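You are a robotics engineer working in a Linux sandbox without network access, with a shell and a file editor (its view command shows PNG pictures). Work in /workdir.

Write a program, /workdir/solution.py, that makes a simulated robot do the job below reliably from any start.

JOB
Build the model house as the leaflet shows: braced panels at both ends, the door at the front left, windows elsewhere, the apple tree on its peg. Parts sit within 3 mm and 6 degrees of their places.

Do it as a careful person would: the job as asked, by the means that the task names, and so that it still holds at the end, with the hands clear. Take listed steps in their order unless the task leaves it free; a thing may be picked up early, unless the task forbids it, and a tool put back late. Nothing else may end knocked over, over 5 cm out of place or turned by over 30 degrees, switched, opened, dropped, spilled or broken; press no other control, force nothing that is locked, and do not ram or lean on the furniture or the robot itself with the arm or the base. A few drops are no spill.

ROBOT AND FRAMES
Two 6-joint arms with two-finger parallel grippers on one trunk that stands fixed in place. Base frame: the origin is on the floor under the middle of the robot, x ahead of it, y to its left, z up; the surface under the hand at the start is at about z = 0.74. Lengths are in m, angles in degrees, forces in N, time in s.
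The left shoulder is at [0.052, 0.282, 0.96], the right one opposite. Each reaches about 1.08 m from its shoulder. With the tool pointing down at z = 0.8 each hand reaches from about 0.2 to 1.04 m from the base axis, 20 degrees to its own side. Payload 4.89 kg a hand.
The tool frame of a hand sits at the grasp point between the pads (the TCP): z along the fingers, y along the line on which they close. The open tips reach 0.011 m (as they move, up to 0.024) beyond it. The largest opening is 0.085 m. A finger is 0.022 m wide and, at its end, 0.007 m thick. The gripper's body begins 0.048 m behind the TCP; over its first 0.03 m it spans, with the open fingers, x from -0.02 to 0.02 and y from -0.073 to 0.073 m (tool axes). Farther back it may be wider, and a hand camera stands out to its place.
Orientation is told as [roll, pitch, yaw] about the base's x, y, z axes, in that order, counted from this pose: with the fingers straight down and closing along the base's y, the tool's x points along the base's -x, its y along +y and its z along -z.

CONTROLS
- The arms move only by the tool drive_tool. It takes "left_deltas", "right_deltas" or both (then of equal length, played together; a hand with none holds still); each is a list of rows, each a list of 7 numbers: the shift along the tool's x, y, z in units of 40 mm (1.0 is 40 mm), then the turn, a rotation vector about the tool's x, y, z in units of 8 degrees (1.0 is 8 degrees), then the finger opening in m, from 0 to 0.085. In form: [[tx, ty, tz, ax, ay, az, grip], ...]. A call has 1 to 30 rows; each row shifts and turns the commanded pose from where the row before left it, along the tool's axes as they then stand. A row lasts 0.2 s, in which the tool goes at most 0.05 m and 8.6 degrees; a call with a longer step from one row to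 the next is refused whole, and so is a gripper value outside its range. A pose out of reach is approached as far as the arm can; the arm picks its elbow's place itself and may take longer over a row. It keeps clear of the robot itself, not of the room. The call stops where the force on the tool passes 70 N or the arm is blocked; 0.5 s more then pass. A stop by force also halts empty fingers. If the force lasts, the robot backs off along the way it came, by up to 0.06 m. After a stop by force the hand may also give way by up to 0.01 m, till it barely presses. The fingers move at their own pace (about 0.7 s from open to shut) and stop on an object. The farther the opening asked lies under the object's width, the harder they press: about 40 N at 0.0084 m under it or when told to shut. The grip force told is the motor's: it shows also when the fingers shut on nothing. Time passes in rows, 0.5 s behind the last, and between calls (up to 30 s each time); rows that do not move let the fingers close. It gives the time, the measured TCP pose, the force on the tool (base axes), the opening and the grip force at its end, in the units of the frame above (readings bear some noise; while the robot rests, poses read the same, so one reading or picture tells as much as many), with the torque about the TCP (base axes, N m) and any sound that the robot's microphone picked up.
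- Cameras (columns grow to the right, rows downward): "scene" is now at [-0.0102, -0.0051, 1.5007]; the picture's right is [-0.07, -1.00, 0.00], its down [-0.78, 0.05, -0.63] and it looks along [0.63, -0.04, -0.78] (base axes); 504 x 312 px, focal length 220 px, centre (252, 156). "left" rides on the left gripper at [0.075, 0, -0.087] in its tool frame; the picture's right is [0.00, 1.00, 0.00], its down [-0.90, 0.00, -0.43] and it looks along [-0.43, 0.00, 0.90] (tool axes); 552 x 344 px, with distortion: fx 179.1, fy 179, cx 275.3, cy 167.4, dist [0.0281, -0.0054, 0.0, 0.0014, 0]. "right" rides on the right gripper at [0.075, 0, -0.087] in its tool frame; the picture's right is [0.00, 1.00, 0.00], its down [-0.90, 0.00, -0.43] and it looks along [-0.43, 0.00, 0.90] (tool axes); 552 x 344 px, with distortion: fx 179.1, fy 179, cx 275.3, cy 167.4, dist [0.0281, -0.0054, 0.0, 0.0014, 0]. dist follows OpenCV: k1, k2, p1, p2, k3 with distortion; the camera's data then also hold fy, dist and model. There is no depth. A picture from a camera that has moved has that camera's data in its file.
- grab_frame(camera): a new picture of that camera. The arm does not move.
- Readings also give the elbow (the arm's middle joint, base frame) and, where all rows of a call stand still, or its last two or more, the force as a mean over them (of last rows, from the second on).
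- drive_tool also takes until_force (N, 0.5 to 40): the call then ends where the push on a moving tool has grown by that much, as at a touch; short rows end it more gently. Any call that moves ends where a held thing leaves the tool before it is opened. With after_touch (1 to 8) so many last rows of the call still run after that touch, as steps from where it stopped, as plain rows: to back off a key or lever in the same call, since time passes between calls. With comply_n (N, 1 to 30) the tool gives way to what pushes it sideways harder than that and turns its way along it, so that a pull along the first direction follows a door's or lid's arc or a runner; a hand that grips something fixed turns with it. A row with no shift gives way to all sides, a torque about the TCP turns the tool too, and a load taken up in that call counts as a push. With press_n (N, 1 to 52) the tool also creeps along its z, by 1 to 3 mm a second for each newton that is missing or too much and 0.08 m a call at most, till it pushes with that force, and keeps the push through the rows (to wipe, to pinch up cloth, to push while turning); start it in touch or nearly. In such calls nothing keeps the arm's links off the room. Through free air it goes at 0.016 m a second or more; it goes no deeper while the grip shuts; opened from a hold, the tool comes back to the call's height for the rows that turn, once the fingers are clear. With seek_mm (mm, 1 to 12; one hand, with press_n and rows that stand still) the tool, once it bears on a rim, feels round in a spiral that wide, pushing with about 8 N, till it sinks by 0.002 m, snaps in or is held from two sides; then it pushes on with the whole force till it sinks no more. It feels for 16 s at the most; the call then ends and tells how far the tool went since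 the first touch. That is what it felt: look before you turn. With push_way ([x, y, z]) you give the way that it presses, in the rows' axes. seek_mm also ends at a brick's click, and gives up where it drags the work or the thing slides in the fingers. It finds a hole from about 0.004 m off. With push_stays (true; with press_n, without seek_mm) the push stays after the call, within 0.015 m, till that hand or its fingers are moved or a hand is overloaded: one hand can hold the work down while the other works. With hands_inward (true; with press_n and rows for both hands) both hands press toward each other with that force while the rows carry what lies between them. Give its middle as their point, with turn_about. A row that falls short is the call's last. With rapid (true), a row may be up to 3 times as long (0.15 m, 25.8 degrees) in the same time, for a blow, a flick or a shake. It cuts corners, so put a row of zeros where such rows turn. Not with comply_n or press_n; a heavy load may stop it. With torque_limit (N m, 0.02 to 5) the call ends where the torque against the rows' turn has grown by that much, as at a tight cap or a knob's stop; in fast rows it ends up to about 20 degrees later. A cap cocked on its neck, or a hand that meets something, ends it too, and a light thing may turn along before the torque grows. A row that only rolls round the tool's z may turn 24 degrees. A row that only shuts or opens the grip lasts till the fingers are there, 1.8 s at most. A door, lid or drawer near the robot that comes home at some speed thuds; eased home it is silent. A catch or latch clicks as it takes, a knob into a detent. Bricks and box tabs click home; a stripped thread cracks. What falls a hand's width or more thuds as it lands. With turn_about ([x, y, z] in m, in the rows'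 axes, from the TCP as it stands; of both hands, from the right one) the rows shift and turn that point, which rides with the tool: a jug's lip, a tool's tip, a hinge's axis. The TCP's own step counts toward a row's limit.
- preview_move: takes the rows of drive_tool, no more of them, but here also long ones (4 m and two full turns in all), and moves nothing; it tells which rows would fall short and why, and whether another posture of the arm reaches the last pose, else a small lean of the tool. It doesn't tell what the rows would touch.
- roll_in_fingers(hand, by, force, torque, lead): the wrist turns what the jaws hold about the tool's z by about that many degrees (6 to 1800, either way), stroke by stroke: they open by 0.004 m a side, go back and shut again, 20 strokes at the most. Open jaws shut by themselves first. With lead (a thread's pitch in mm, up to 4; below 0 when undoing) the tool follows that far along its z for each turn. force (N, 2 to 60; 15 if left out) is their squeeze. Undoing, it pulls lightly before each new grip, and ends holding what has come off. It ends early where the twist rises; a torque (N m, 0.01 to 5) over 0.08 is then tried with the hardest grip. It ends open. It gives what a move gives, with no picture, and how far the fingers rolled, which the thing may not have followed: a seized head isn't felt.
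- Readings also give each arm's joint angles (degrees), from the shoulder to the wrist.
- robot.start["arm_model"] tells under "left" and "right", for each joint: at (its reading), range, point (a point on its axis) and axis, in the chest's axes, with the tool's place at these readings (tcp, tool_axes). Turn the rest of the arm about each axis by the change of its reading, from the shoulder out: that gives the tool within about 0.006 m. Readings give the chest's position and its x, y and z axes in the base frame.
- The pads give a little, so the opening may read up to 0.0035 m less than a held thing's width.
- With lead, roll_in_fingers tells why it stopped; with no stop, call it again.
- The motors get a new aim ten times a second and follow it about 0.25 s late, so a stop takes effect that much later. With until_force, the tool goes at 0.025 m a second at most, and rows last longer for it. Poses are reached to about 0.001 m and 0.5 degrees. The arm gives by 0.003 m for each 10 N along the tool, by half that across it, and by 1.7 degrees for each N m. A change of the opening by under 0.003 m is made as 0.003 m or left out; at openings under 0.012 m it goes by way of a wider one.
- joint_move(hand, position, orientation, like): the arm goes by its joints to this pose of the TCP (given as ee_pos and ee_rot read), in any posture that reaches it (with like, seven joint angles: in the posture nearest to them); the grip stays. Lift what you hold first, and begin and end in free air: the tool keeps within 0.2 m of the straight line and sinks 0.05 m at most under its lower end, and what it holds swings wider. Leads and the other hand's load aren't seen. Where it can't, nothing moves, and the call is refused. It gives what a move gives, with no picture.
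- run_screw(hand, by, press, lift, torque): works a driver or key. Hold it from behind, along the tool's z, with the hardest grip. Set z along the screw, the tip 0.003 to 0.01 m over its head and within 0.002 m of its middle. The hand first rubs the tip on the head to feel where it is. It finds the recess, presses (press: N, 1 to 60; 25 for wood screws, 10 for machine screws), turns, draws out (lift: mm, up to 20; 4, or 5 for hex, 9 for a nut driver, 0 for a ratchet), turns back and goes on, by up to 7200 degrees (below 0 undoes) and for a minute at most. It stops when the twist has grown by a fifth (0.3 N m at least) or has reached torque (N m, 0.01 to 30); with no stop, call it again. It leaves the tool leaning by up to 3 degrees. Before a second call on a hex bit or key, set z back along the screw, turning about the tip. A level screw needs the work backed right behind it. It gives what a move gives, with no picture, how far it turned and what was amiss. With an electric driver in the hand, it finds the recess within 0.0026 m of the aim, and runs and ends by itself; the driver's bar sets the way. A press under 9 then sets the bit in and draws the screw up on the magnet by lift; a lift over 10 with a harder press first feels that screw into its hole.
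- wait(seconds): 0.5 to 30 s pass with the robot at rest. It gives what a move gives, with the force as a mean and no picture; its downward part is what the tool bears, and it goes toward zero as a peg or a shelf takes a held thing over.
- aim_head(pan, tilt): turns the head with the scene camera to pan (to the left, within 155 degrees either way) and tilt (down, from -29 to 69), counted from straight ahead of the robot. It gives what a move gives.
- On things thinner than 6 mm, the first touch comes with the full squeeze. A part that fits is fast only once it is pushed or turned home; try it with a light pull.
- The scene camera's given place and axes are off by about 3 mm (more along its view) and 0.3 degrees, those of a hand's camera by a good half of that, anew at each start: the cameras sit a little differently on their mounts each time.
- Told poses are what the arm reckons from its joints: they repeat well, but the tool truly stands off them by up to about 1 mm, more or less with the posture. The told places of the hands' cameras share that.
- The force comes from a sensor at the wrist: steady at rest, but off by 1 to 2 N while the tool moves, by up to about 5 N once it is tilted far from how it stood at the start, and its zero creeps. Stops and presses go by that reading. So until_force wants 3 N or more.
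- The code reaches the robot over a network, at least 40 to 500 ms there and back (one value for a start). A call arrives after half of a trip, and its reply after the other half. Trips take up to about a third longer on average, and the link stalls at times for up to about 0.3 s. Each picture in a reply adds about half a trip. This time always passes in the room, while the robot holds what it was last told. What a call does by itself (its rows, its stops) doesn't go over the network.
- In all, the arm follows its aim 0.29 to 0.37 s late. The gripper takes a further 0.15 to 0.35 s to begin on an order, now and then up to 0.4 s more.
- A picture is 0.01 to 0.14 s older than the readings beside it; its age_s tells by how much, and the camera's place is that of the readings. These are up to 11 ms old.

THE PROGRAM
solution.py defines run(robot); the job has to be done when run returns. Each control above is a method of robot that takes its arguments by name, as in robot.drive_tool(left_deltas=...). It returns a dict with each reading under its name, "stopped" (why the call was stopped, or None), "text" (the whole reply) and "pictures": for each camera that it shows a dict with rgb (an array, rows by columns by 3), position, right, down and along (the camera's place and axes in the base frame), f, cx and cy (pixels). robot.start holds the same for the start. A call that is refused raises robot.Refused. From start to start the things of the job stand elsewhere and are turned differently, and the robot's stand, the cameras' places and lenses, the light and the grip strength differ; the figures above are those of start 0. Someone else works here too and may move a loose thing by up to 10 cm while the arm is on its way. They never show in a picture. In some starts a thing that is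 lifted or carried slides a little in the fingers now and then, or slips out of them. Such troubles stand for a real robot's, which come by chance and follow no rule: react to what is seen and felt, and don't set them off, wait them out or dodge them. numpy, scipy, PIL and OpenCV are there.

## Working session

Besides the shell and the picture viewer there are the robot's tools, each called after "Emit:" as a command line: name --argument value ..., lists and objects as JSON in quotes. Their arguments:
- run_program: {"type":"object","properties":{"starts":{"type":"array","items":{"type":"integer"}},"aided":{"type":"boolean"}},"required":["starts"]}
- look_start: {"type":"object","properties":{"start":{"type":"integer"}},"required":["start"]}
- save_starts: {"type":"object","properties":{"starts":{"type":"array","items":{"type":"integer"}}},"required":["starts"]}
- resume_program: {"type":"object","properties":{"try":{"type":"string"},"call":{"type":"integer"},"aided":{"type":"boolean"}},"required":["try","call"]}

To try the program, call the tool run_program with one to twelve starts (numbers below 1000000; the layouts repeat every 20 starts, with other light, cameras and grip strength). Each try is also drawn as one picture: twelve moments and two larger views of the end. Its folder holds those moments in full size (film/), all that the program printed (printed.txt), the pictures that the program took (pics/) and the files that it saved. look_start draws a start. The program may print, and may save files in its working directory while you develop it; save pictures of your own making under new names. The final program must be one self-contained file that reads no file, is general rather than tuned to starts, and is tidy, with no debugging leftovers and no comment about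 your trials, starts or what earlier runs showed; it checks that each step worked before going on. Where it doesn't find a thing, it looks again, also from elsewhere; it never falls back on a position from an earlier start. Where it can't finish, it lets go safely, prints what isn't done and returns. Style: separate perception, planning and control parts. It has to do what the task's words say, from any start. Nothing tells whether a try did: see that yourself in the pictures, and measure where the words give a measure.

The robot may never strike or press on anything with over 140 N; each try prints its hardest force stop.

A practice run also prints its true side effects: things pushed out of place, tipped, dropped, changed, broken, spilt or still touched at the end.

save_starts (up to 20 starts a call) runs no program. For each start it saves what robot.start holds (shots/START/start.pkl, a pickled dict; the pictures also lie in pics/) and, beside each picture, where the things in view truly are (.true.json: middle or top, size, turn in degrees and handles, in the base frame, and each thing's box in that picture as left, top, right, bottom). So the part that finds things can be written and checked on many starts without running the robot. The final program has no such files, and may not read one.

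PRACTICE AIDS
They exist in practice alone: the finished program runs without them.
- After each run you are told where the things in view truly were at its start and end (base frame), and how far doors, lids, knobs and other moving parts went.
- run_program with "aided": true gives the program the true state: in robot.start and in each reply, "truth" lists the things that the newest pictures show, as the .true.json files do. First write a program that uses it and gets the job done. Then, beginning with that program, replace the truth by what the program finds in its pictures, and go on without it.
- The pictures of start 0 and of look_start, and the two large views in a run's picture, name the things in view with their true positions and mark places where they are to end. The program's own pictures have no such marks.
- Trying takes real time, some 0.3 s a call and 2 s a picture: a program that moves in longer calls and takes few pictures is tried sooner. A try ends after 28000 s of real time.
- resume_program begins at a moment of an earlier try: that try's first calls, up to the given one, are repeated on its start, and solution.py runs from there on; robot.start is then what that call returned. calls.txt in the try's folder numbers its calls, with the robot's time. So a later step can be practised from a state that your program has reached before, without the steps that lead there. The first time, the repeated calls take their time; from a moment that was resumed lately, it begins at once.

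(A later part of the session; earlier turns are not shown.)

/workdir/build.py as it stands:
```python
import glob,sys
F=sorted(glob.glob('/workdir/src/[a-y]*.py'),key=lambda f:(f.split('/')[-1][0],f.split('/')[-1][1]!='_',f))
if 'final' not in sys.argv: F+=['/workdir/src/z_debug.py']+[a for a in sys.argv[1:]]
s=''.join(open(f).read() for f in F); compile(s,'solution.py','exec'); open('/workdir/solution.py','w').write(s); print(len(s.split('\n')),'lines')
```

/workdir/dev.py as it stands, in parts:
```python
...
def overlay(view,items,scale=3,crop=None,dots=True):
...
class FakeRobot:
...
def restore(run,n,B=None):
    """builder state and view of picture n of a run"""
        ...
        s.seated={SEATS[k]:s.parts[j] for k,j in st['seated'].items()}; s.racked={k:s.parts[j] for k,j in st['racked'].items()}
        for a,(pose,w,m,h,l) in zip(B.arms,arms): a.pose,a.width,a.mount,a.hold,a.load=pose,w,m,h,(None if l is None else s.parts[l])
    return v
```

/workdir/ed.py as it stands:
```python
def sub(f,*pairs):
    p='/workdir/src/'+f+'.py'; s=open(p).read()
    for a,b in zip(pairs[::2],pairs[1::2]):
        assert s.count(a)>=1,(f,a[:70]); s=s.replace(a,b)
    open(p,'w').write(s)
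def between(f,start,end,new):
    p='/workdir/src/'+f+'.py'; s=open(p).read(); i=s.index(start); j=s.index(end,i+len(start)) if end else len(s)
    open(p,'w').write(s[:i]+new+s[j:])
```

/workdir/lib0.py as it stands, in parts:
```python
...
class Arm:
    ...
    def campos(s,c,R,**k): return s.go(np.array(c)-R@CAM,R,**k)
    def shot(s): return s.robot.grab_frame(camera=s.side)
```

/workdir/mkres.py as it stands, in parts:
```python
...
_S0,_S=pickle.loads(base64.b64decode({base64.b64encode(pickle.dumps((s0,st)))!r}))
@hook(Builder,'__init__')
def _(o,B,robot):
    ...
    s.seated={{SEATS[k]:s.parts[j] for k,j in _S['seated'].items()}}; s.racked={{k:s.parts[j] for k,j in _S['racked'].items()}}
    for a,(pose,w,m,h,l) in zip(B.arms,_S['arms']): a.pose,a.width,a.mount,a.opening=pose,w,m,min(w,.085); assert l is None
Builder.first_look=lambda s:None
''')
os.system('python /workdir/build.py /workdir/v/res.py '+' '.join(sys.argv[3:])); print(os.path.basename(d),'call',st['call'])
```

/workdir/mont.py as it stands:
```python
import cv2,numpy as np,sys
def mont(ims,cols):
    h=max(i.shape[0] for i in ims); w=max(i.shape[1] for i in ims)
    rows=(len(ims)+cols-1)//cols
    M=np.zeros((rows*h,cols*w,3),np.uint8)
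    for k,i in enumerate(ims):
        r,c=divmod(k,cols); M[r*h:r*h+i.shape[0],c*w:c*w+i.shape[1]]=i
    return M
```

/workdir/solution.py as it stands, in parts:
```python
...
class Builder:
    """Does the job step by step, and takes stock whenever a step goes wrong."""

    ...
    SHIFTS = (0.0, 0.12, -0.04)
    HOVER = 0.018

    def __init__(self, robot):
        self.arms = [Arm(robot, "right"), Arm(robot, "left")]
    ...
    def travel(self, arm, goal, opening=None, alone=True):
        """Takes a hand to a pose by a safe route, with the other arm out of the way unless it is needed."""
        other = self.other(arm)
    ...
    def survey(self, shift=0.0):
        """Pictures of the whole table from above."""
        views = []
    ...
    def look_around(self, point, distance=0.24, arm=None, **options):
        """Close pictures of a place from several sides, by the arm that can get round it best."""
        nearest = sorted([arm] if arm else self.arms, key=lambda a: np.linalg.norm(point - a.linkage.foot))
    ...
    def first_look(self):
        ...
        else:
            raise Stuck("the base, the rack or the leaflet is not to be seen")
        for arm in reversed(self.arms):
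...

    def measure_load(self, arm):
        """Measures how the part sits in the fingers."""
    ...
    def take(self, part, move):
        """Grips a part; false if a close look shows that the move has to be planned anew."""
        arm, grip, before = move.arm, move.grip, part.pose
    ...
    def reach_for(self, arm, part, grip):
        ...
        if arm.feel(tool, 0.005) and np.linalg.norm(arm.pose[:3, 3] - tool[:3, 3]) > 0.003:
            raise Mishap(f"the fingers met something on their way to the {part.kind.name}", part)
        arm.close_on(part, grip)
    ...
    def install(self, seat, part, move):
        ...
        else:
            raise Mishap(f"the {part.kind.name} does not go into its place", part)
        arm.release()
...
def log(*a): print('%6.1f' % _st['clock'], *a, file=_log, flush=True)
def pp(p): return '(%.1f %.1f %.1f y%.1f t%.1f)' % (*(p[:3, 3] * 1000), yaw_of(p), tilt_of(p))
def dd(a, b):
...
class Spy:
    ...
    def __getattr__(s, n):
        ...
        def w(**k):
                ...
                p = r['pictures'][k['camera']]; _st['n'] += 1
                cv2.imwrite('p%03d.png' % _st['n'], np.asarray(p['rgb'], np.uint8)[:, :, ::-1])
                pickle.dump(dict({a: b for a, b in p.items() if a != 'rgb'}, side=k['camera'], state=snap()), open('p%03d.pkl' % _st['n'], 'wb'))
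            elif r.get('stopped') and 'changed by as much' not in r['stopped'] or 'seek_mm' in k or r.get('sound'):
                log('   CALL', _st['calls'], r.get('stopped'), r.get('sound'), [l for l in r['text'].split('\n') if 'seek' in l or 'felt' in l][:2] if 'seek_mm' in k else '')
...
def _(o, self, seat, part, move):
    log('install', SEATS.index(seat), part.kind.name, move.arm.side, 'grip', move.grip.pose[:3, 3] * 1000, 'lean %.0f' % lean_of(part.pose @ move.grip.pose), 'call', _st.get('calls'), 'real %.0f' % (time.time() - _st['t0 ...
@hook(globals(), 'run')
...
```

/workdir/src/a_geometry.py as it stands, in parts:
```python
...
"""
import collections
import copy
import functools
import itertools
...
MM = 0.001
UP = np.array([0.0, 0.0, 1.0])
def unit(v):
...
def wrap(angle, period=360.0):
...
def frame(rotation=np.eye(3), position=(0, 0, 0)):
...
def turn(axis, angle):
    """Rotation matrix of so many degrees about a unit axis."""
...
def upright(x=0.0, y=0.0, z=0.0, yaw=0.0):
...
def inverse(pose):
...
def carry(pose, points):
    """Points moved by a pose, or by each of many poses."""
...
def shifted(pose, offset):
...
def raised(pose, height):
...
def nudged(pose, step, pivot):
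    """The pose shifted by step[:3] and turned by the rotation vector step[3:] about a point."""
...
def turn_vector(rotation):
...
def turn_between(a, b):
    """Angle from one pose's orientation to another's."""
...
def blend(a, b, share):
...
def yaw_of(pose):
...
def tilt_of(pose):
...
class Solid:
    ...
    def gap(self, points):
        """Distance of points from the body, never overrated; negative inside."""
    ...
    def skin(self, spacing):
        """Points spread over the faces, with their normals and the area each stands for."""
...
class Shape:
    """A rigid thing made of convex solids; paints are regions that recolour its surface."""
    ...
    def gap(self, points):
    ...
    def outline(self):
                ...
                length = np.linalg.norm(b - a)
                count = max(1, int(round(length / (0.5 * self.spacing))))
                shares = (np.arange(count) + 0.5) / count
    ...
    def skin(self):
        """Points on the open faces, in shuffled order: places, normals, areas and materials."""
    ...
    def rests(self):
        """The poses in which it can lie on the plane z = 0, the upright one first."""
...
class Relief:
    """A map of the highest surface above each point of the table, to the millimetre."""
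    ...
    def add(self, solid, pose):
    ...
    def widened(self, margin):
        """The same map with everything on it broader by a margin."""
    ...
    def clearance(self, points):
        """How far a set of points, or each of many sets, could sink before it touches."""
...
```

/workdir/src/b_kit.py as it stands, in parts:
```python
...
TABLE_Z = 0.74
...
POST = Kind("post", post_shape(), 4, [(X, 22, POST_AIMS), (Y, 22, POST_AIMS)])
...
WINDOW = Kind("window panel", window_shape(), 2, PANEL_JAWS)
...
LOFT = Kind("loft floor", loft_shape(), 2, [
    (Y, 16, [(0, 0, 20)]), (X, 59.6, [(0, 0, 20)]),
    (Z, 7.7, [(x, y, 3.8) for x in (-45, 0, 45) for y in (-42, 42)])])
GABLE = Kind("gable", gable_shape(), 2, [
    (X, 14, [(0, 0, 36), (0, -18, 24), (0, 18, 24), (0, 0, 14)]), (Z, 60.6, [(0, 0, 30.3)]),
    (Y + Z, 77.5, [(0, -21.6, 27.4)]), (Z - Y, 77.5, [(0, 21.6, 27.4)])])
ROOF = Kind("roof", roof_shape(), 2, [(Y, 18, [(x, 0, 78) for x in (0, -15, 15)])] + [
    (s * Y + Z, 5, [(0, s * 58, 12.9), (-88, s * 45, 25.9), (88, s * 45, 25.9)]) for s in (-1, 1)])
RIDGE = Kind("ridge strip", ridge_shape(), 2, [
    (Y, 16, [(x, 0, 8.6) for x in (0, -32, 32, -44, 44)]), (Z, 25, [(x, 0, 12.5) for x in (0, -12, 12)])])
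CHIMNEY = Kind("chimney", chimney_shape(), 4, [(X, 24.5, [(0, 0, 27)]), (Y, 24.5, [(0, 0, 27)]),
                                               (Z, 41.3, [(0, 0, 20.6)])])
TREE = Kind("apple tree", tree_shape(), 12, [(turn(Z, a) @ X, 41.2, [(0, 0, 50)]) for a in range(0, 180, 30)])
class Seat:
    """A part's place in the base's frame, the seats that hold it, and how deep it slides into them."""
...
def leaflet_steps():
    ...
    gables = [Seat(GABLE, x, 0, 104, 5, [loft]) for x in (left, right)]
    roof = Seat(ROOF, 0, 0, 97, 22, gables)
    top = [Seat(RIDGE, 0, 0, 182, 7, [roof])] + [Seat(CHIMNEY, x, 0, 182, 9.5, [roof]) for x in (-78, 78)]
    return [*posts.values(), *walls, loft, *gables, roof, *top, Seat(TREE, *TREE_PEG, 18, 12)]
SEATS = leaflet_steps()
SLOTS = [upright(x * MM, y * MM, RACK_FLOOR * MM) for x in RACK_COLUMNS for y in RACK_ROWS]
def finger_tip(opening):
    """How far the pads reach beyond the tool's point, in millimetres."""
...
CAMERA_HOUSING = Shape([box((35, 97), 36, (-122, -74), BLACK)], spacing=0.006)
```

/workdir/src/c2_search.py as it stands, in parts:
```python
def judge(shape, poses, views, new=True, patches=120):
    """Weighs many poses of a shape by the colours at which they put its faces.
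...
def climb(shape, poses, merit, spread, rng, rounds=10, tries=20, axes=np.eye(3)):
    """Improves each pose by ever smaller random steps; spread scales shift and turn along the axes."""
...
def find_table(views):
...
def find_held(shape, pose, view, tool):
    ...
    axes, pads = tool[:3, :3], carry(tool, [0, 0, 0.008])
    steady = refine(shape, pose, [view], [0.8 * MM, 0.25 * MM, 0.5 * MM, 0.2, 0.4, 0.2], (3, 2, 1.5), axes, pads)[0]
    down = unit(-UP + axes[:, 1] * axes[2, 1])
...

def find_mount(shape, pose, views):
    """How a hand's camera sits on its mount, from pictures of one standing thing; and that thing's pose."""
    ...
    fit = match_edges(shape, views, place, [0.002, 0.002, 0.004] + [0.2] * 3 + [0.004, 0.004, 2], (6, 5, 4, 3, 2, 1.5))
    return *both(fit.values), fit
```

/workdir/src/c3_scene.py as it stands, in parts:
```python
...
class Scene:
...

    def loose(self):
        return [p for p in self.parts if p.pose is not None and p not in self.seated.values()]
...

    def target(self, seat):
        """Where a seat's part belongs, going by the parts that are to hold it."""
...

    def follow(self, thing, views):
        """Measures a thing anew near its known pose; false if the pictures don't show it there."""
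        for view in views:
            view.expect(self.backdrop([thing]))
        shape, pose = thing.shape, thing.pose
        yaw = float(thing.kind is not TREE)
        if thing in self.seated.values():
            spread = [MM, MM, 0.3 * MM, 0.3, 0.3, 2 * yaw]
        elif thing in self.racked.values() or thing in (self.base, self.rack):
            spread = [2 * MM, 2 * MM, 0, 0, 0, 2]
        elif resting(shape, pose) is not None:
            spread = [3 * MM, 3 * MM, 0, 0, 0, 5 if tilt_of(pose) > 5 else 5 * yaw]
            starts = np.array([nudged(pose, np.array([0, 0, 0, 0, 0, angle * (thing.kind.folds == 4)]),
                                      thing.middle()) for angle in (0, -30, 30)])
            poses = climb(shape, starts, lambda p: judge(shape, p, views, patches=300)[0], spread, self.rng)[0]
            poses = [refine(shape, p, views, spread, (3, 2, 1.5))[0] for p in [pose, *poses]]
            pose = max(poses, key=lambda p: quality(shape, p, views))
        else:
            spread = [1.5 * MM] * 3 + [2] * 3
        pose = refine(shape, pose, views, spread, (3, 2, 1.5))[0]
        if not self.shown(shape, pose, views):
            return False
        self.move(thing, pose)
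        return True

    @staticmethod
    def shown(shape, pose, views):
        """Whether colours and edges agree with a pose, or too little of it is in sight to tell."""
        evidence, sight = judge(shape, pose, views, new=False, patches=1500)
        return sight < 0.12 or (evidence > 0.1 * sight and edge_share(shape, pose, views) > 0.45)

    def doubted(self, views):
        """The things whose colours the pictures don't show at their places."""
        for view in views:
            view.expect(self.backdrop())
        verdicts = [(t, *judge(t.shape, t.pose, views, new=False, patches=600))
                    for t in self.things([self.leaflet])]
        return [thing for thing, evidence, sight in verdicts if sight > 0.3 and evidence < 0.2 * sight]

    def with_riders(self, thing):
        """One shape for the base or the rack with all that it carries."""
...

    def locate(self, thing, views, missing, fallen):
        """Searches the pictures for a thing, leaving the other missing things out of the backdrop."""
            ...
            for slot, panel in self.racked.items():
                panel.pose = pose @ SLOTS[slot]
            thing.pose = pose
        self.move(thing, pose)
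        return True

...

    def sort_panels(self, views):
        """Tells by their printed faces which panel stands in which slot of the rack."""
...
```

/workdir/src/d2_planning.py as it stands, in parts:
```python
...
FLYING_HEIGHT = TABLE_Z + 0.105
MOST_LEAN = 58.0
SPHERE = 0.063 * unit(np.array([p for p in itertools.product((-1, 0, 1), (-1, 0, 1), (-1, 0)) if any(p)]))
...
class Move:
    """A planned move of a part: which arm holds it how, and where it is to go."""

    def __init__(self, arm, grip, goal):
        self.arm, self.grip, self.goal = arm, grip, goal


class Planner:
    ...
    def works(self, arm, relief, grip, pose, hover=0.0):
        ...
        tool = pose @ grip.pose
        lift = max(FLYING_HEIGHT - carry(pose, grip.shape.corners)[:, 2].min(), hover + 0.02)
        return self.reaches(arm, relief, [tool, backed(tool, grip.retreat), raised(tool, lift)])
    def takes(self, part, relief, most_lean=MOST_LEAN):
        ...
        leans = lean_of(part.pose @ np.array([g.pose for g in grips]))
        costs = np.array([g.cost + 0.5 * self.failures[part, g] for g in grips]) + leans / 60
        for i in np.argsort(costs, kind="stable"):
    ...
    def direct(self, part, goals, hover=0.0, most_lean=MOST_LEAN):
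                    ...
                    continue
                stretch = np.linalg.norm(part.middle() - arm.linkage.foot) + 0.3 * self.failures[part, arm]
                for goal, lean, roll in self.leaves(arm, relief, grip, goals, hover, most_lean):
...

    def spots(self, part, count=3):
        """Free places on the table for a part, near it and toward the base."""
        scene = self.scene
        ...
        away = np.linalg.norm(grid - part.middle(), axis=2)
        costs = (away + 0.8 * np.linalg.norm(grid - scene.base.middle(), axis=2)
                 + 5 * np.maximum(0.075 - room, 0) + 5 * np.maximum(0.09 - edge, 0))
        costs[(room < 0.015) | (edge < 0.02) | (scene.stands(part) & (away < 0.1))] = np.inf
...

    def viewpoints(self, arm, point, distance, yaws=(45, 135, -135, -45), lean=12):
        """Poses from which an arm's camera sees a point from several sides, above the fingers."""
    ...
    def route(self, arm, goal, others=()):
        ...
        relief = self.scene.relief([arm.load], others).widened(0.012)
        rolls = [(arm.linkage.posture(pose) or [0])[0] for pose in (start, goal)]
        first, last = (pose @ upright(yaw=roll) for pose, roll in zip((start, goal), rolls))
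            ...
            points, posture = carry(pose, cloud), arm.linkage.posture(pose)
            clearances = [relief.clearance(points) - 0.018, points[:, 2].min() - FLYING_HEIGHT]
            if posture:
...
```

Emit:
run_program --starts '[2,3]' --aided true

```text
start 2: the program ran to its end; ended at 533 s after 233 calls; force stops 0; side effects: mh panel4 is still touched; picture: runs/010_start2/film.png
truly, at the start (base frame, m): slate base middle [0.407, 0.046, 0.755], turned 168.0 degrees; grooved post middle [0.484, -0.269, 0.783], turned -17.0 degrees; grooved post middle [0.508, -0.227, 0.783], turned -7.0 degrees; grooved post middle [0.64, -0.023, 0.783], turned 53.0 degrees; grooved post middle [0.437, -0.157, 0.783], turned -171.0 degrees; grooved post middle [0.748, -0.385, 0.783], turned 42.0 degrees; grooved post middle [0.656, -0.484, 0.783], turned -65.0 degrees; braced panel middle [0.679, -0.298, 0.779], turned -92.0 degrees; braced panel middle [0.731, -0.209, 0.779], turned -92.0 degrees; window panel middle [0.729, -0.299, 0.779], turned -92.0 degrees; window panel middle [0.629, -0.296, 0.779], turned -92.0 degrees; window panel middle [0.682, -0.208, 0.779], turned -92.0 degrees; door panel middle [0.632, -0.206, 0.779], turned -92.0 degrees; loft floor middle [0.425, 0.323, 0.752], turned -138.0 degrees; gable middle [0.499, -0.32, 0.771], turned -73.0 degrees; gable middle [0.554, -0.428, 0.771], turned -54.0 degrees
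truly, at the end (base frame, m): slate base middle [0.407, 0.046, 0.755], turned 168.0 degrees; grooved post middle [0.507, 0.064, 0.801], turned -12.0 degrees; grooved post middle [0.342, 0.021, 0.801], turned -12.0 degrees; grooved post middle [0.416, 0.005, 0.801], turned 78.0 degrees; grooved post middle [0.491, -0.011, 0.801], turned 168.0 degrees; grooved post middle [0.433, 0.08, 0.801], turned 78.0 degrees; grooved post middle [0.358, 0.095, 0.801], turned -12.0 degrees; braced panel middle [0.35, 0.057, 0.803], turned -102.0 degrees; braced panel middle [0.499, 0.026, 0.803], turned -101.0 degrees; window panel middle [0.729, -0.299, 0.779], turned -92.0 degrees; window panel middle [0.629, -0.296, 0.779], turned -92.0 degrees; window panel middle [0.451, -0.002, 0.888], turned -11.0 degrees; door panel middle [0.632, -0.206, 0.779], turned -92.0 degrees; loft floor middle [0.425, 0.323, 0.752], turned -138.0 degrees; gable middle [0.499, -0.32, 0.771], turned -73.0 degrees; gable middle [0.554, -0.428, 0.771], turned -54.0 degrees
EXC Mishap('the window panel does not go into its place', <<run_path>.Thing object at 0x7f48cd4fa970>)
seated 8 real 735

start 3: the program ran to its end; ended at 843 s after 362 calls; force stops 0; side effects: mh roof is still touched; picture: runs/010_start3/film.png
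truly, at the start (base frame, m): slate base middle [0.47, -0.115, 0.755], turned 173.0 degrees; grooved post middle [0.694, -0.589, 0.783], turned 152.0 degrees; grooved post middle [0.842, -0.61, 0.783], turned 53.0 degrees; grooved post middle [0.654, -0.639, 0.783], turned -122.0 degrees; grooved post middle [0.477, -0.373, 0.783], turned 72.0 degrees; grooved post middle [0.658, -0.536, 0.783], turned -30.0 degrees; grooved post middle [0.393, -0.562, 0.783], turned -119.0 degrees; braced panel middle [0.704, -0.422, 0.779], turned -95.0 degrees; braced panel middle [0.762, -0.337, 0.779], turned -95.0 degrees; window panel middle [0.754, -0.426, 0.779], turned -95.0 degrees; window panel middle [0.654, -0.417, 0.779], turned -95.0 degrees; window panel middle [0.712, -0.332, 0.779], turned -95.0 degrees; door panel middle [0.662, -0.328, 0.779], turned -95.0 degrees; loft floor middle [0.46, 0.208, 0.752], turned 93.0 degrees; gable middle [0.513, -0.537, 0.771], turned -104.0 degrees; gable middle [0.821, -0.523, 0.771], turned -113.0 degrees
truly, at the end (base frame, m): slate base middle [0.47, -0.115, 0.755], turned 173.0 degrees; grooved post middle [0.416, -0.069, 0.801], turned 82.0 degrees; grooved post middle [0.558, -0.164, 0.801], turned 83.0 degrees; grooved post middle [0.407, -0.145, 0.801], turned -8.0 degrees; grooved post middle [0.482, -0.155, 0.801], turned -97.0 degrees; braced panel middle [0.412, -0.108, 0.803], turned -97.0 degrees; window panel middle [0.444, -0.15, 0.803], turned -8.0 degrees; window panel middle [0.519, -0.16, 0.803], turned -7.0 degrees; loft floor middle [0.487, -0.117, 0.849], turned -8.0 degrees; gable middle [0.563, -0.127, 0.874], turned -8.0 degrees; gable middle [0.413, -0.106, 0.874], turned -8.0 degrees;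 thatched roof middle [0.488, -0.116, 0.924], turned 172.0 degrees; chimney middle [0.623, 0.281, 0.761], turned -132.0 degrees; chimney middle [0.524, 0.06, 0.761], turned 0.0 degrees; iris strip middle [0.722, 0.006, 0.752], turned -140.0 degrees; apple tree middle [0.673, -0.123, 0.776], turned -124.0 degrees
EXC Mishap('the roof does not go into its place', <<run_path>.Thing object at 0x7f9d9974af10>)
seated 15 real 1290
```

```bash
cd /workdir && grep -v "follow base True\|locate" runs/010_start2/log.txt | cut -c1-190 | tail -62
```

```text
 235.3 install 2 post right grip [ 0.  0. 60.] lean 0 call 94 real 253
 243.2   follow post True p38 d[0.44 -0.40 0.00|0.0 0.0 -0.3] [0.48 0.54] e0.90 TRUE off [-0.2  0.2  0.5] yaw 0 tilt 0
 253.1   held p39 [-0.12  0.42  0.02] [-0.1   0.12  0.03] w0.0220 [0.63 0.65] e0.79 TRUE off [-0.4 -0.8 -0.2] yaw 0 tilt 1
 257.0   held p40 [-0.07 -0.18  0.2 ] [ 0.13  0.03 -0.04] w0.0220 [0.58 0.61] e0.72 TRUE off [-0.4 -0.4  0.6] yaw -0 tilt 0
 257.0   lower h=-0.1 d[-0.06 -0.44 -0.11|-0.1 0.1 0.1] F [0.0, 0.1, 0.4] TRUE off [-0.4 -0.4  0.6] yaw -0 tilt 0
 259.7   follow post True p41 d[0.13 0.42 0.13|0.1 0.0 -0.1] [0.48 0.53] e0.96 TRUE off [-0.1  0.4  0.4] yaw 0 tilt 0
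 259.7 install 3 post right grip [ 0.  0. 60.] lean 0 call 110 real 284
 269.1   follow post True p43 d[-0.08 0.07 0.00|0.0 0.0 -1.8] [0.47 0.54] e0.88 TRUE off [0.2 0.7 0.5] yaw -1 tilt 0
 280.1   held p44 [-0.22  0.09 -0.03] [ 0.28  0.1  -0.02] w0.0220 [0.63 0.65] e0.80 TRUE off [ 0.6 -0.2  0.2] yaw 0 tilt 0
 283.7   held p45 [0.01 0.23 0.24] [-0.08 -0.    0.03] w0.0220 [0.57 0.63] e0.78 TRUE off [ 0.6 -0.   0.6] yaw -0 tilt 0
 283.7   lower h=2.9 d[0.33 0.02 2.89|0.1 -0.0 0.2] F [0.4, 0.2, -1.4] TRUE off [ 0.6 -0.   0.6] yaw -0 tilt 0
 286.4   follow post True p46 d[0.04 0.02 0.12|0.1 0.1 -0.4] [0.48 0.51] e0.91 TRUE off [0.3 0.  0.4] yaw 0 tilt 0
 286.4 install 4 post right grip [ 0.  0. 60.] lean 0 call 127 real 319
 297.9   follow post True p48 d[-0.26 -0.89 0.00|0.0 0.0 0.2] [0.49 0.54] e0.94 TRUE off [-0.  -0.1  0.5] yaw 1 tilt 0
 309.9   held p49 [-0.02  0.29  0.02] [ 0.33  0.39 -0.01] w0.0220 [0.63 0.65] e0.81 TRUE off [ 0.3 -0.8  0. ] yaw 0 tilt 0
 313.0   held p50 [-0.14  0.01 -0.08] [-0.07  0.12  0.01] w0.0220 [0.64 0.65] e0.78 TRUE off [ 0.  -0.6  0.2] yaw 0 tilt 1
 313.0   lower h=10.3 d[-0.29 -0.41 10.27|-0.3 0.2 -0.0] F [0.6, 2.0, -1.4] TRUE off [ 0.  -0.6  0.2] yaw 0 tilt 1
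 331.1    CALL 143 None None []
 334.9   follow post True p51 d[-0.14 0.51 0.14|0.0 -0.1 -0.2] [0.46 0.5 ] e0.93 TRUE off [0.4 0.5 0.4] yaw 0 tilt 0
 334.9 install 5 post right grip [ 0.  0. 60.] lean 0 call 147 real 396
 346.8   follow post True p53 d[0.34 -0.89 0.00|0.0 0.0 0.2] [0.49 0.54] e0.92 TRUE off [0.2 0.6 0.5] yaw 0 tilt 0
 358.4   held p54 [-1.2  -0.12 -0.04] [ 0.26  0.02 -0.02] w0.0220 [0.63 0.65] e0.78 TRUE off [-0.5 -0.7  0.3] yaw 0 tilt 0
 362.3   held p55 [ 0.1   0.29 -0.07] [0.03 0.05 0.01] w0.0220 [0.59 0.61] e0.74 TRUE off [-0.1 -0.9  0.5] yaw 0 tilt 0
 362.3   lower h=-0.0 d[-0.14 0.03 -0.00|0.3 -0.4 -0.1] F [0.6, 0.4, 0.9] TRUE off [-0.1 -0.9  0.5] yaw 0 tilt 0
 365.0   follow post True p56 d[0.63 -0.14 0.14|0.1 -0.1 -0.3] [0.47 0.53] e0.94 TRUE off [0.1 0.  0.4] yaw 0 tilt 0
 365.0 install 6 braced panel right grip [ 0.  0. 55.] lean 0 call 163 real 438
 370.3   follow post True p57 d[0.20 0.09 0.06|0.1 -0.1 0.1] [0.52 0.58] e0.93 TRUE off [0.5 0.6 0.3] yaw 0 tilt 0
 370.3   follow post True p57 d[-0.38 0.29 0.05|-0.0 -0.0 -0.2] [0.32 0.37] e0.91 TRUE off [0.8 0.8 0.2] yaw 0 tilt 0
 376.3   follow braced panel True p58 d[0.54 0.36 0.00|0.0 0.0 0.1] [0.08 0.27] e0.83 TRUE off [-0.1 -0.2  0.4] yaw -0 tilt 0
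 385.4   held p59 [0.36 0.55 0.05] [-0.13  0.07  0.21] w0.0119 [0.17 0.28] e0.77 TRUE off [0.3 0.3 0.3] yaw 0 tilt 0
 391.9   held p60 [-0.34 -0.12  0.01] [-0.03  0.04 -0.14] w0.0119 [0.07 0.17] e0.89 TRUE off [ 0.6 -0.8  0.4] yaw 0 tilt 0
 391.9   lower h=-0.1 d[0.32 0.12 -0.06|-0.0 0.3 0.1] F [0.0, 0.7, -0.2] TRUE off [ 0.6 -0.8  0.4] yaw 0 tilt 0
 394.4   follow braced panel True p61 d[0.48 -0.17 0.05|0.0 0.0 -0.1] [0.07 0.21] e0.95 TRUE off [ 0.3 -0.7  0.3] yaw 0 tilt 0
 394.4 install 7 braced panel right grip [ 0.  0. 55.] lean 0 call 180 real 478
 398.5   follow post True p62 d[-0.01 0.22 0.11|0.1 -0.2 0.2] [0.53 0.59] e0.91 TRUE off [0.1 0.3 0.2] yaw 0 tilt 0
 398.5   follow post True p62 d[-0.02 -0.22 0.05|0.0 0.0 0.2] [0.34 0.38] e0.96 TRUE off [-0.1  0.4  0.3] yaw -0 tilt 0
 403.9   follow braced panel True p63 d[0.43 -0.17 0.00|0.0 0.0 0.3] [0.27 0.28] e0.88 TRUE off [ 0.2 -0.7  0.4] yaw -1 tilt 0
 413.7   held p64 [ 0.07  0.51 -0.13] [0.03 0.09 0.07] w0.0119 [0.27 0.28] e0.88 TRUE off [ 0.3 -0.3  0.8] yaw -0 tilt 0
 420.1   held p65 [-0.37  0.16 -0.12] [0.04 0.01 0.02] w0.0119 [0.16 0.18] e0.93 TRUE off [ 0.4 -1.2  0.2] yaw -0 tilt 0
 420.1   lower h=0.2 d[0.33 0.53 0.16|0.3 0.1 -0.0] F [-0.1, -0.1, 1.0] TRUE off [ 0.4 -1.2  0.2] yaw -0 tilt 0
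 422.8   follow braced panel True p66 d[-0.37 0.33 -0.00|-0.0 -0.0 -0.1] [0.19 0.2 ] e0.96 TRUE off [ 0.6 -0.5  0.4] yaw 0 tilt 0
 422.8 install 8 window panel right grip [ 0.  0. 55.] lean 0 call 196 real 520
 429.5   follow post True p67 d[-0.18 -0.39 0.14|-0.1 0.1 -0.1] [0.5 0.6] e0.90 TRUE off [0.7 0.9 0.1] yaw 0 tilt 0
 429.5   follow post True p67 d[0.14 -0.24 0.02|0.0 0.0 0.2] [0.35 0.37] e0.96 TRUE off [-0.1  0.8  0.3] yaw 0 tilt 0
 434.2   follow window panel True p68 d[-0.93 -0.10 0.00|0.0 0.0 0.2] [0.13 0.27] e0.94 TRUE off [0.5 0.7 0.4] yaw -0 tilt 0
 443.1   held p69 [-0.28  0.3   0.13] [-0.08 -0.    0.06] w0.0119 [0.19 0.28] e0.86 TRUE off [-2.  -0.2  0.9] yaw 0 tilt 0
 446.1   held p70 [-0.39 -0.05  0.22] [ 0.04  0.04 -0.04] w0.0119 [0.19 0.28] e0.88 TRUE off [-1.7 -0.1  0.4] yaw 0 tilt 0
 446.1   lower h=65.9 d[-0.87 -0.68 65.95|0.2 -0.1 0.0] F [-0.1, 0.1, 0.8] TRUE off [-1.7 -0.1  0.4] yaw 0 tilt 0
 463.7    CALL 210 None None []
 465.6   held p71 [0.15 0.16 0.08] [ 0.01 -0.01  0.09] w0.0119 [0.19 0.28] e0.92 TRUE off [-1.2  0.4  0.7] yaw -0 tilt 1
 468.6   held p72 [-0.11 -0.08 -0.09] [-0.13  0.02 -0.06] w0.0119 [0.18 0.28] e0.91 TRUE off [-1.5  0.6  0.7] yaw 0 tilt 0
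 468.6   lower h=65.7 d[-0.24 0.33 65.65|-0.1 -0.0 0.1] F [0.5, 0.7, 0.4] TRUE off [-1.5  0.6  0.7] yaw 0 tilt 0
 486.2    CALL 217 None None []
 488.0   held p73 [ 0.16 -0.04  0.02] [ 0.13  0.03 -0.02] w0.0119 [0.19 0.28] e0.93 TRUE off [-1.2 -0.3  0.8] yaw 1 tilt 1
 491.1   held p74 [ 0.13  0.05 -0.01] [-0.06  0.06 -0.01] w0.0119 [0.19 0.28] e0.83 TRUE off [-1.3  0.5  1. ] yaw 0 tilt 1
 491.1   lower h=65.3 d[-0.04 -0.10 65.35|-0.1 -0.0 -0.0] F [0.7, 0.2, 0.9] TRUE off [-1.3  0.5  1. ] yaw 0 tilt 1
 508.7    CALL 224 None None []
 510.5   held p75 [-0.09 -0.18 -0.12] [ 0.04 -0.01 -0.02] w0.0119 [0.19 0.28] e0.93 TRUE off [-1.8  0.2  0.6] yaw 0 tilt 1
 513.5   held p76 [-0.2   0.22  0.01] [-0.07 -0.    0.11] w0.0119 [0.18 0.28] e0.89 TRUE off [-1.7 -0.3  0.6] yaw 0 tilt 1
 513.5   lower h=65.8 d[-0.39 -0.67 65.77|-0.1 0.2 -0.0] F [0.2, -0.2, 1.2] TRUE off [-1.7 -0.3  0.6] yaw 0 tilt 1
 531.1    CALL 231 None None []
 533.0 run:1731 build:1718 install:1702  Mishap('the window panel does not go into its place', <<run_path>.Thing object at 0x7f48cd4fa970>)
```

```bash
cd /workdir && grep "install\|lower\|CALL\|Mishap" runs/010_start3/log.txt | cut -c1-170
```

```text
 181.5 install 0 post right grip [ 0.  0. 60.] lean 0 call 61 real 179
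 209.5   lower h=10.9 d[0.24 0.42 10.87|0.3 -0.3 -0.1] F [0.8, 0.0, -0.7] TRUE off [-0.3  0.4  0.6] yaw 0 tilt 0
 219.9    CALL 76 stopped in row 1 (right hand): it sank and bears again, or is held from two sides; the commanded pose is now the measured one None []
 222.5 install 1 post right grip [ 0.  0. 60.] lean 0 call 79 real 233
 232.1 install 1 post right grip [ 0.  0. 60.] lean 0 call 84 real 243
 258.7   lower h=0.1 d[-0.80 -0.29 0.15|-0.3 -0.3 0.3] F [0.0, 0.1, 0.4] TRUE off [-1.1  0.6  0.4] yaw -0 tilt 0
 261.6 install 2 post right grip [ 0.  0. 60.] lean 0 call 100 real 279
 288.6   lower h=4.6 d[-0.59 0.94 4.63|0.3 0.3 0.1] F [-0.3, 0.6, -0.4] TRUE off [-1.6  0.4 -0.1] yaw 0 tilt 0
 306.8    CALL 115 None None []
 310.7 install 3 post right grip [ 0.  0. 60.] lean 0 call 119 real 349
 338.4   lower h=10.0 d[-0.43 0.58 10.00|0.2 0.1 0.2] F [0.3, 0.2, -0.1] TRUE off [-0.5  0.1  0.5] yaw -0 tilt 1
 346.9    CALL 135 stopped in row 1 (right hand): it sank and bears again, or is held from two sides; the commanded pose is now the measured one None []
 349.4 install 4 post right grip [ 0.  0. 60.] lean 0 call 138 real 409
 376.3   lower h=10.5 d[-0.44 0.18 10.47|0.1 -0.2 0.1] F [0.4, 0.9, -0.1] TRUE off [-0.3  0.4  0. ] yaw 0 tilt 0
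 386.1    CALL 153 stopped in row 1 (right hand): it sank and bears again, or is held from two sides; the commanded pose is now the measured one None []
 388.8 install 5 post right grip [ 0.  0. 60.] lean 0 call 156 real 473
 417.5   lower h=11.4 d[0.41 -0.81 11.39|-0.5 -0.2 -0.0] F [1.1, -0.4, 0.6] TRUE off [0.1 0.6 0.1] yaw 0 tilt 0
 427.4    CALL 171 stopped in row 1 (right hand): it sank and bears again, or is held from two sides; the commanded pose is now the measured one None []
 430.2 install 6 braced panel right grip [ 0.  0. 55.] lean 0 call 174 real 539
 458.8   lower h=-0.2 d[-1.03 0.55 -0.22|0.1 0.1 0.2] F [0.3, 0.3, 0.7] TRUE off [-0.3 -1.1  0.6] yaw -1 tilt 0
 461.8 install 7 braced panel right grip [ 0.  0. 55.] lean 0 call 190 real 580
 488.3   lower h=0.2 d[-0.38 0.20 0.23|0.1 0.1 -0.0] F [0.5, 0.2, 1.4] TRUE off [ 0.2 -0.7  0.1] yaw -0 tilt 0
 491.3 install 8 window panel right grip [ 0.  0. 55.] lean 0 call 206 real 621
 518.7   lower h=0.2 d[-0.50 0.67 0.25|0.1 -0.2 0.2] F [0.8, 0.5, 1.0] TRUE off [-0.5  0.5  0.1] yaw 0 tilt 0
 521.6 install 9 window panel right grip [ 0.  0. 55.] lean 0 call 222 real 662
 547.5   lower h=0.1 d[1.14 0.44 0.05|0.1 -0.1 0.0] F [0.8, 0.7, 0.9] TRUE off [-0.5  0.4  0.3] yaw -0 tilt 0
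 550.4 install 10 window panel right grip [ 0.  0. 55.] lean 0 call 238 real 700
 577.5   lower h=0.6 d[1.02 0.43 0.63|0.2 -0.2 -0.0] F [0.6, 0.1, 0.3] TRUE off [-0.5 -0.2 -0.3] yaw 0 tilt 0
 580.5 install 11 door panel right grip [ 0.  0. 55.] lean 0 call 254 real 739
 606.0   lower h=0.2 d[0.19 0.41 0.24|0.2 -0.3 0.2] F [0.5, 1.3, 0.7] TRUE off [-0.2 -0.1  0.1] yaw 0 tilt 0
 609.0 install 12 loft floor left grip [ 0.  0. 34.] lean 0 call 270 real 780
 643.2   lower h=0.1 d[-1.09 0.21 0.05|0.0 -0.3 -0.2] F [-0.2, -0.6, 0.9] TRUE off [ 1.2 -0.3  0.5] yaw 1 tilt 0
 646.0 install 13 gable right grip [ 0.  0. 44.] lean 0 call 287 real 827
 680.6   lower h=0.5 d[-0.39 -0.17 0.51|0.2 -0.0 -0.1] F [0.7, -0.1, 2.0] TRUE off [ 0.5 -0.2 -0.8] yaw 0 tilt 0
 683.4 install 14 gable right grip [ 0.  0. 44.] lean 0 call 305 real 875
 710.7   lower h=0.3 d[0.01 0.34 0.31|-0.1 -0.0 0.0] F [0.2, 0.5, 0.9] TRUE off [ 0.8  0.6 -0.6] yaw 0 tilt 0
 713.7 install 15 roof left grip [ 0.  0. 92.] lean 0 call 323 real 921
 749.2   lower h=5.7 d[0.18 -0.16 5.70|0.0 -0.2 -0.0] F [0.5, 0.0, -0.8] 
 767.0    CALL 339 None None []
 773.8   lower h=5.9 d[0.51 -0.20 5.89|0.1 -0.1 0.1] F [-0.1, -1.0, -1.1] 
 791.7    CALL 346 None None []
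 798.5   lower h=6.1 d[0.60 0.14 6.12|-0.1 -0.1 -0.1] F [-0.3, -1.8, -0.4] 
 816.4    CALL 353 None None []
 822.8   lower h=5.8 d[0.73 -0.09 5.80|0.0 -0.2 0.2] F [0.1, -0.7, -0.7] 
 840.6    CALL 360 None None []
 842.6 run:1731 build:1718 install:1702  Mishap('the roof does not go into its place', <<run_path>.Thing object at 0x7f9d9974af10>)
```

```bash
cd /workdir && cat > t1.py <<'E'
from dev import *
B=Builder(FakeRobot(2)); sc=B.scene; ims=[]
for n in (68,69,70,64):
    v=restore('010_start2',n,B); arm=B.arms[v.arm]; part=arm.load
    if part is None: 
        restore('010_start2',69,B); part=B.arms[0].load; restore('010_start2',n,B)
    v.expect(sc.backdrop([part]))
    ims.append(overlay(v,[(part.shape,part.pose)],5,None)[100*5:300*5,235*5:315*5])
cv2.imwrite('v/a.png',np.hstack(ims))
E
python t1.py
```

```text
(no output)
```

View /workdir/v/a.png

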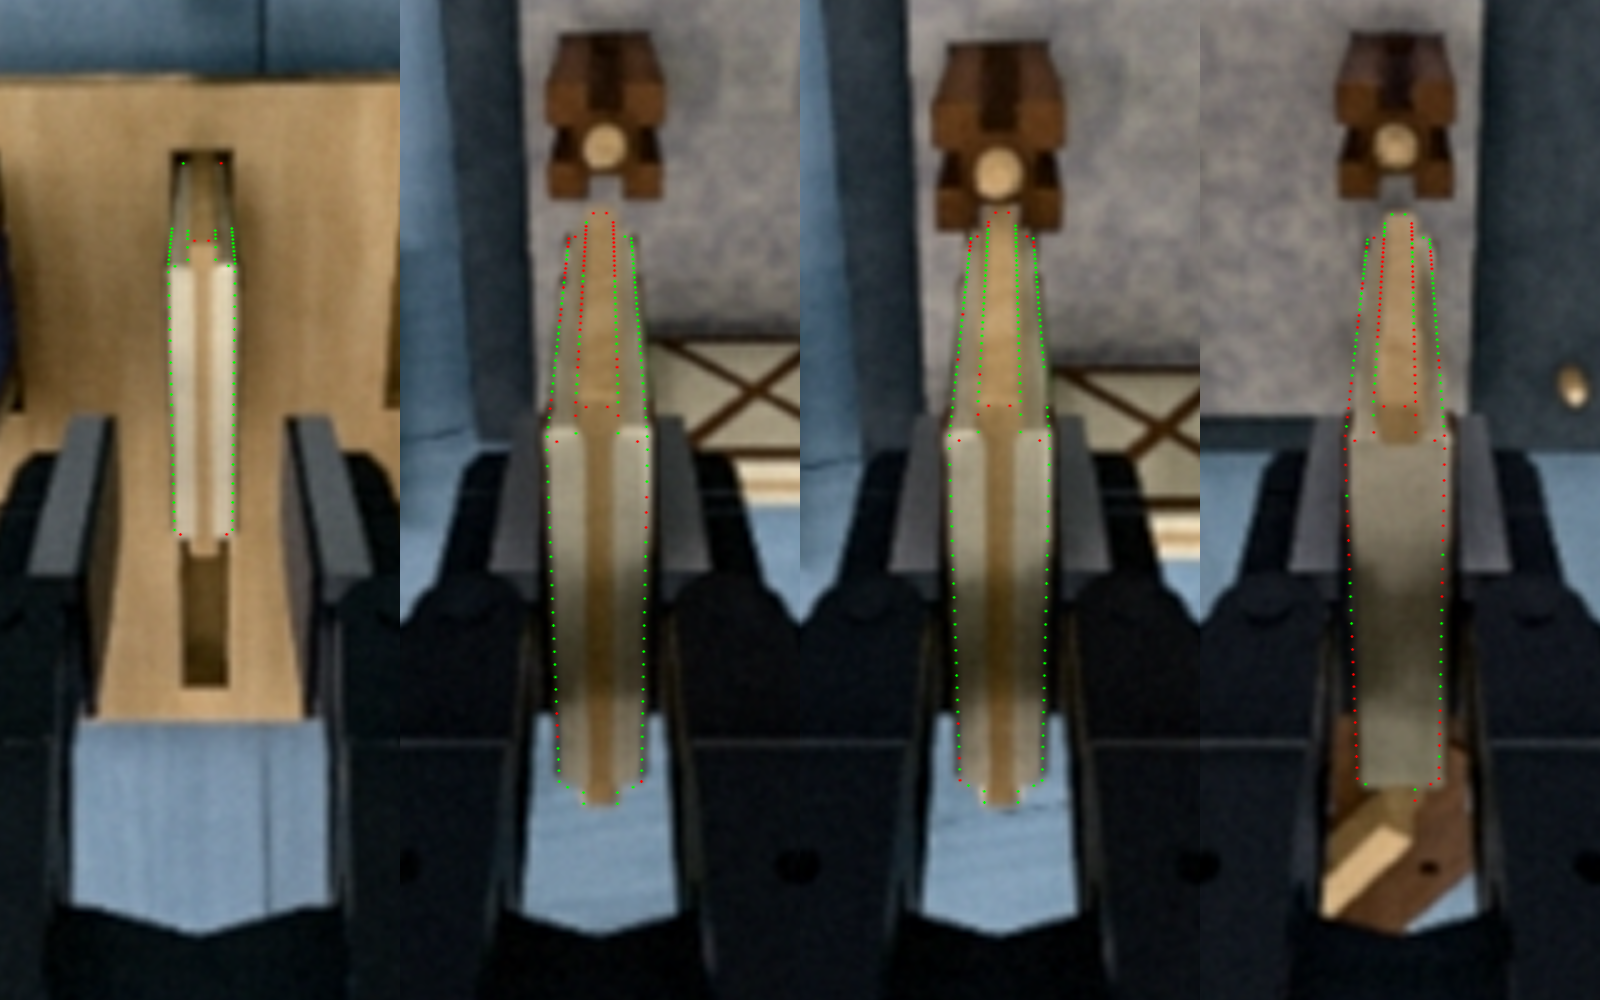

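```bash
cd /workdir && cp -r src src_bak1 && cat > src/e_control.py <<'E'


# =============================================================================
# Control
# =============================================================================

class Mishap(Exception):
    """A step went otherwise than planned; the things named have to be looked at again."""

    def __init__(self, text, *things, place=None):
        super().__init__(text)
        self.things = [thing for thing in things if thing]
        self.place = self.things[0].middle() if place is None else place


class Stuck(Exception):
    """The job cannot be finished."""


class Arm:
    """One arm with its hand and camera. While it has a load, hold is that part's pose in the tool."""

    def __init__(self, robot, side):
        self.robot, self.side, self.sign = robot, side, 1 if side == "left" else -1
        self.linkage = Linkage(robot.start["arm_model"][side], np.array(robot.start["chest position"]))
        self.home = tool_pose((0.33, 0.58 * self.sign, 1.1), (0, 0, 0))
        self.mount, self.opening = np.eye(4), WIDEST
        self.load = self.grip = self.hold = None
        self.read(robot.start)

    def read(self, reply):
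        self.pose = tool_pose(reply[f"{self.side}_ee_pos"], reply[f"{self.side}_ee_rot"])
        self.width = reply[f"{self.side}_width"]
        if self.load:
            self.load.pose = self.pose @ self.hold

    def hand(self):
        return Thing(hand_at(self.width), self.pose)

    def near(self, goal, distance, angle=180):
        return np.linalg.norm(self.pose[:3, 3] - goal[:3, 3]) < distance and turn_between(self.pose, goal) < angle

    def drive(self, goals, stride=0.045, **options):
        """Drives the tool through poses, and gives the reason if it was stopped."""
        rows, last = [], self.pose
        for goal in goals:
            count = 1 + int(max(np.linalg.norm(goal[:3, 3] - last[:3, 3]) / stride, turn_between(last, goal) / 8.4))
            poses = [blend(last, goal, share) for share in np.linspace(0, 1, count + 1)]
            for before, after in zip(poses, poses[1:]):
                step = inverse(before) @ after
                rows.append([*step[:3, 3] / 0.04, *turn_vector(step[:3, :3]) / 8, self.opening])
            last = goal
        for first in range(0, len(rows), 30):
            width = self.width
            reply = self.robot.drive_tool(**{f"{self.side}_deltas": np.array(rows[first:first + 30]).tolist()},
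                                          **options)
            self.read(reply)
            if self.load and (self.width < width - 0.003 or "left the tool" in (reply["stopped"] or "")):
                self.report_slip()
            if reply["stopped"]:
                return reply["stopped"]
        return None

    def report_slip(self):
        part, place = self.load, self.load.middle()
        self.read(self.robot.wait(seconds=1.5))
        if self.width > 0.002:
            raise Mishap(f"the {part.kind.name} has turned in the fingers", part)
        self.load = part.pose = None
        raise Mishap(f"the {part.kind.name} slipped out of the fingers", part, place=place)

    def go(self, *goals):
        """Moves through free air."""
        stopped = self.drive(goals)
        if not stopped and not self.near(goals[-1], 0.002, 1):
            stopped = self.drive(goals[-1:], until_force=8)
        if stopped or not self.near(goals[-1], 0.005, 3):
            raise Mishap(f"the {self.side} hand did not get where it was sent", self.load, place=self.pose[:3, 3])

    def feel(self, *goals, stride=0.004, force=4):
        """Moves gently until it gets there or touches something; true at a touch."""
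        return self.drive(goals, stride, until_force=force) is not None

    def set_fingers(self, opening):
        self.opening = float(opening)
        self.drive([self.pose])

    def close_on(self, part, grip):
        self.set_fingers(0)
        if abs(self.width - grip.width) > 0.0035:
            self.grip = grip
            self.release()
            raise Mishap(f"the fingers did not close on the {part.kind.name} as planned", part)
        off = (inverse(self.pose) @ part.pose @ grip.pose)[:3, 3]
        self.load, self.grip, self.hold = part, grip, shifted(inverse(grip.pose), off * (1, 0, 1))

    def release(self, farther=0.0):
        """Opens the fingers and draws them back from the part."""
        self.load = None
        self.set_fingers(min(WIDEST, max(self.grip.opening, self.width + 0.008)))
        self.go(backed(self.pose, self.grip.retreat + farther))

    def look(self, others):
        picture = self.robot.grab_frame(camera=self.side)["pictures"][self.side]
        return View(picture, self.mount, [self.hand(), *others])
E
cat > src/f_job.py <<'E'


class Hands:
    """The skills of the two arms: looking, taking, inserting, setting down and handing over."""

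    SURVEY = ((0.50, 0.42, 8), (0.78, 0.45, 5), (0.72, 0.10, 5), (0.50, 0.10, 8))
    # Where a part is tried in turn when it lands on the edge of its seat: along and across the pads, in mm.
    TRIALS = ((0, 0), (0, 0), (1, 0), (-1, 0), (0, 0.8), (0, -0.8), (2, 0), (-2, 0),
              (1.2, 1), (-1.2, -1), (1.2, -1), (-1.2, 1), (3.2, 0), (-3.2, 0), (0, 1.7), (0, -1.7))

    def __init__(self, robot, scene):
        self.arms = [Arm(robot, "right"), Arm(robot, "left")]
        self.scene = scene
        self.planner = Planner(scene, self.arms)

    def other(self, arm):
        return self.arms[1 - self.arms.index(arm)]

    def travel(self, arm, goal, opening=None, alone=True):
        """Takes a hand to a pose by a safe route, with the other arm out of the way unless it is needed."""
        other = self.other(arm)
        if alone:
            self.park(other)
        route = self.planner.route(arm, goal, [other.hand()])
        if opening is not None and not arm.load:
            if opening > arm.opening and not arm.near(route[0], 0.002):
                arm.go(route[0])
            arm.opening = float(opening)
        arm.go(*route)

    def park(self, arm):
        if not arm.near(arm.home, 0.02):
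            self.travel(arm, arm.home, alone=False)

    def look(self, arm):
        return arm.look([self.other(arm).hand()])

    def survey(self, shift):
        """Pictures of the whole table from above."""
        views = []
        for arm in self.arms:
            for x, y, pitch in self.SURVEY:
                self.travel(arm, tool_pose((x - shift, (y + shift) * arm.sign, 1.08), (0, pitch, 0)), WIDEST)
                views.append(self.look(arm))
        return views

    def look_around(self, point, distance=0.24, arm=None, **options):
        """Close pictures of a place from several sides, by the arm that can get round it best."""
        nearest = sorted([arm] if arm else self.arms, key=lambda a: np.linalg.norm(point - a.linkage.foot))
        rounds = [(a, list(self.planner.viewpoints(a, point, distance, **options))) for a in nearest]
        arm, tools = max(rounds, key=lambda r: len(r[1]))
        views = []
        for tool in tools:
            self.travel(arm, tool, WIDEST)
            views.append(self.look(arm))
        return views

    def measure(self, views, *things):
        for thing in things:
            if not self.scene.follow(thing, views):
                raise Mishap(f"the {thing.kind.name} is not where it should be", thing)

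    def measure_load(self, arm):
        """Measures how the part sits in the fingers, and gives the picture."""
        view = self.look(arm).expect(self.scene.backdrop([arm.load]))
        if self.scene.lost(arm.load, view):
            arm.set_fingers(0)
        arm.load.pose = find_held(arm.load.shape, arm.pose @ arm.hold, view, arm.pose)
        arm.hold = inverse(arm.pose) @ arm.load.pose
        return view

    def take(self, part, move):
        """Grips a part; false if a close look shows that the move has to be planned anew."""
        scene, arm, grip, before = self.scene, move.arm, move.grip, part.pose
        self.travel(arm, backed(part.pose @ grip.pose, grip.retreat), grip.opening)
        views = [self.look(arm)]
        self.measure(views, *scene.carrier(part), part)
        doubted = [t for t in scene.doubted(views) if np.linalg.norm(t.middle() - part.middle()) < 0.2]
        if doubted:
            raise Mishap(f"the {doubted[0].kind.name} has been moved", *doubted)
        if np.linalg.norm(part.pose[:3, 3] - before[:3, 3]) > 0.004 or turn_between(part.pose, before) > 6:
            return False
        self.reach_for(arm, part, grip)
        scene.free(part)
        return True

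    @staticmethod
    def reach_for(arm, part, grip):
        tool = part.pose @ grip.pose
        arm.go(backed(tool, grip.retreat - 0.01))
        if arm.feel(backed(tool, grip.retreat - 0.014), tool, stride=0.005) and not arm.near(tool, 0.003):
            arm.go(backed(arm.pose, grip.retreat))
            raise Mishap(f"the fingers met something on their way to the {part.kind.name}", part)
        arm.close_on(part, grip)

    @staticmethod
    def lower(arm, goal, entry):
        """Lines the load up just above its seat and lowers it until it bears on something."""
        tool = goal @ inverse(arm.hold)
        if arm.load.pose[2, 3] - goal[2, 3] < entry + 0.006:
            arm.drive([raised(arm.pose, goal[2, 3] + entry + 0.006 - arm.load.pose[2, 3])])
        elif arm.feel(raised(tool, entry + 0.007), stride=0.005):
            return
        arm.feel(raised(tool, entry + 0.0035), raised(tool, -0.004), force=5)

    def insert(self, arm, seat, twin):
        """Brings the load into its seat, as that twin of its pose."""
        scene, part = self.scene, arm.load
        self.travel(arm, raised(scene.target(seat) @ twin @ inverse(arm.hold), seat.entry + HOVER))
        self.measure([self.measure_load(arm)], scene.base)
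        for along, across in self.TRIALS:
            goal, tool = scene.target(seat) @ twin, arm.pose
            offset = along * np.cross(tool[:3, 1], tool[:3, 2] * UP) / max(abs(tool[2, 2]), 0.5) + across * tool[:3, 1]
            self.lower(arm, shifted(goal, MM * offset * (1, 1, 0)), seat.entry)
            if SEATED < part.pose[2, 3] - goal[2, 3] < seat.entry - 0.003:
                arm.drive([arm.pose] * 8, press_n=8, comply_n=2)
            if abs(part.pose[2, 3] - goal[2, 3]) > SEATED:
                self.measure([self.measure_load(arm)], scene.base)
            if part.pose[2, 3] - goal[2, 3] < SEATED:
                return
        arm.drive([arm.pose], press_n=8, seek_mm=5)
        if part.pose[2, 3] - goal[2, 3] > SEATED:
            raise Mishap(f"the {part.kind.name} does not go into its place", part, scene.base)

    def install(self, part, seat, move):
        scene, arm = self.scene, move.arm
        twin = inverse(scene.target(seat)) @ move.goal
        self.travel(arm, raised(move.goal @ move.grip.pose, max(seat.entry + HOVER, 0.05)), WIDEST)
        self.measure([self.look(arm)], scene.base, *(scene.seated[s] for s in seat.on))
        if not self.take(part, move):
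            return
        self.insert(arm, seat, twin)
        part.pose, scene.seated[seat] = scene.target(seat) @ twin, part
        arm.release()
        self.measure([self.look(arm)], scene.base, part)

    def put_down(self, arm, goal):
        """Sets the load down on the table."""
        part = arm.load
        self.travel(arm, raised(goal @ inverse(arm.hold), 0.03))
        self.measure_load(arm)
        arm.feel(raised(goal @ inverse(arm.hold), 0.012), raised(goal @ inverse(arm.hold), -0.008), force=3.5)
        part.pose = shifted(goal, (part.pose[:3, 3] - goal[:3, 3]) * (1, 1, 0))
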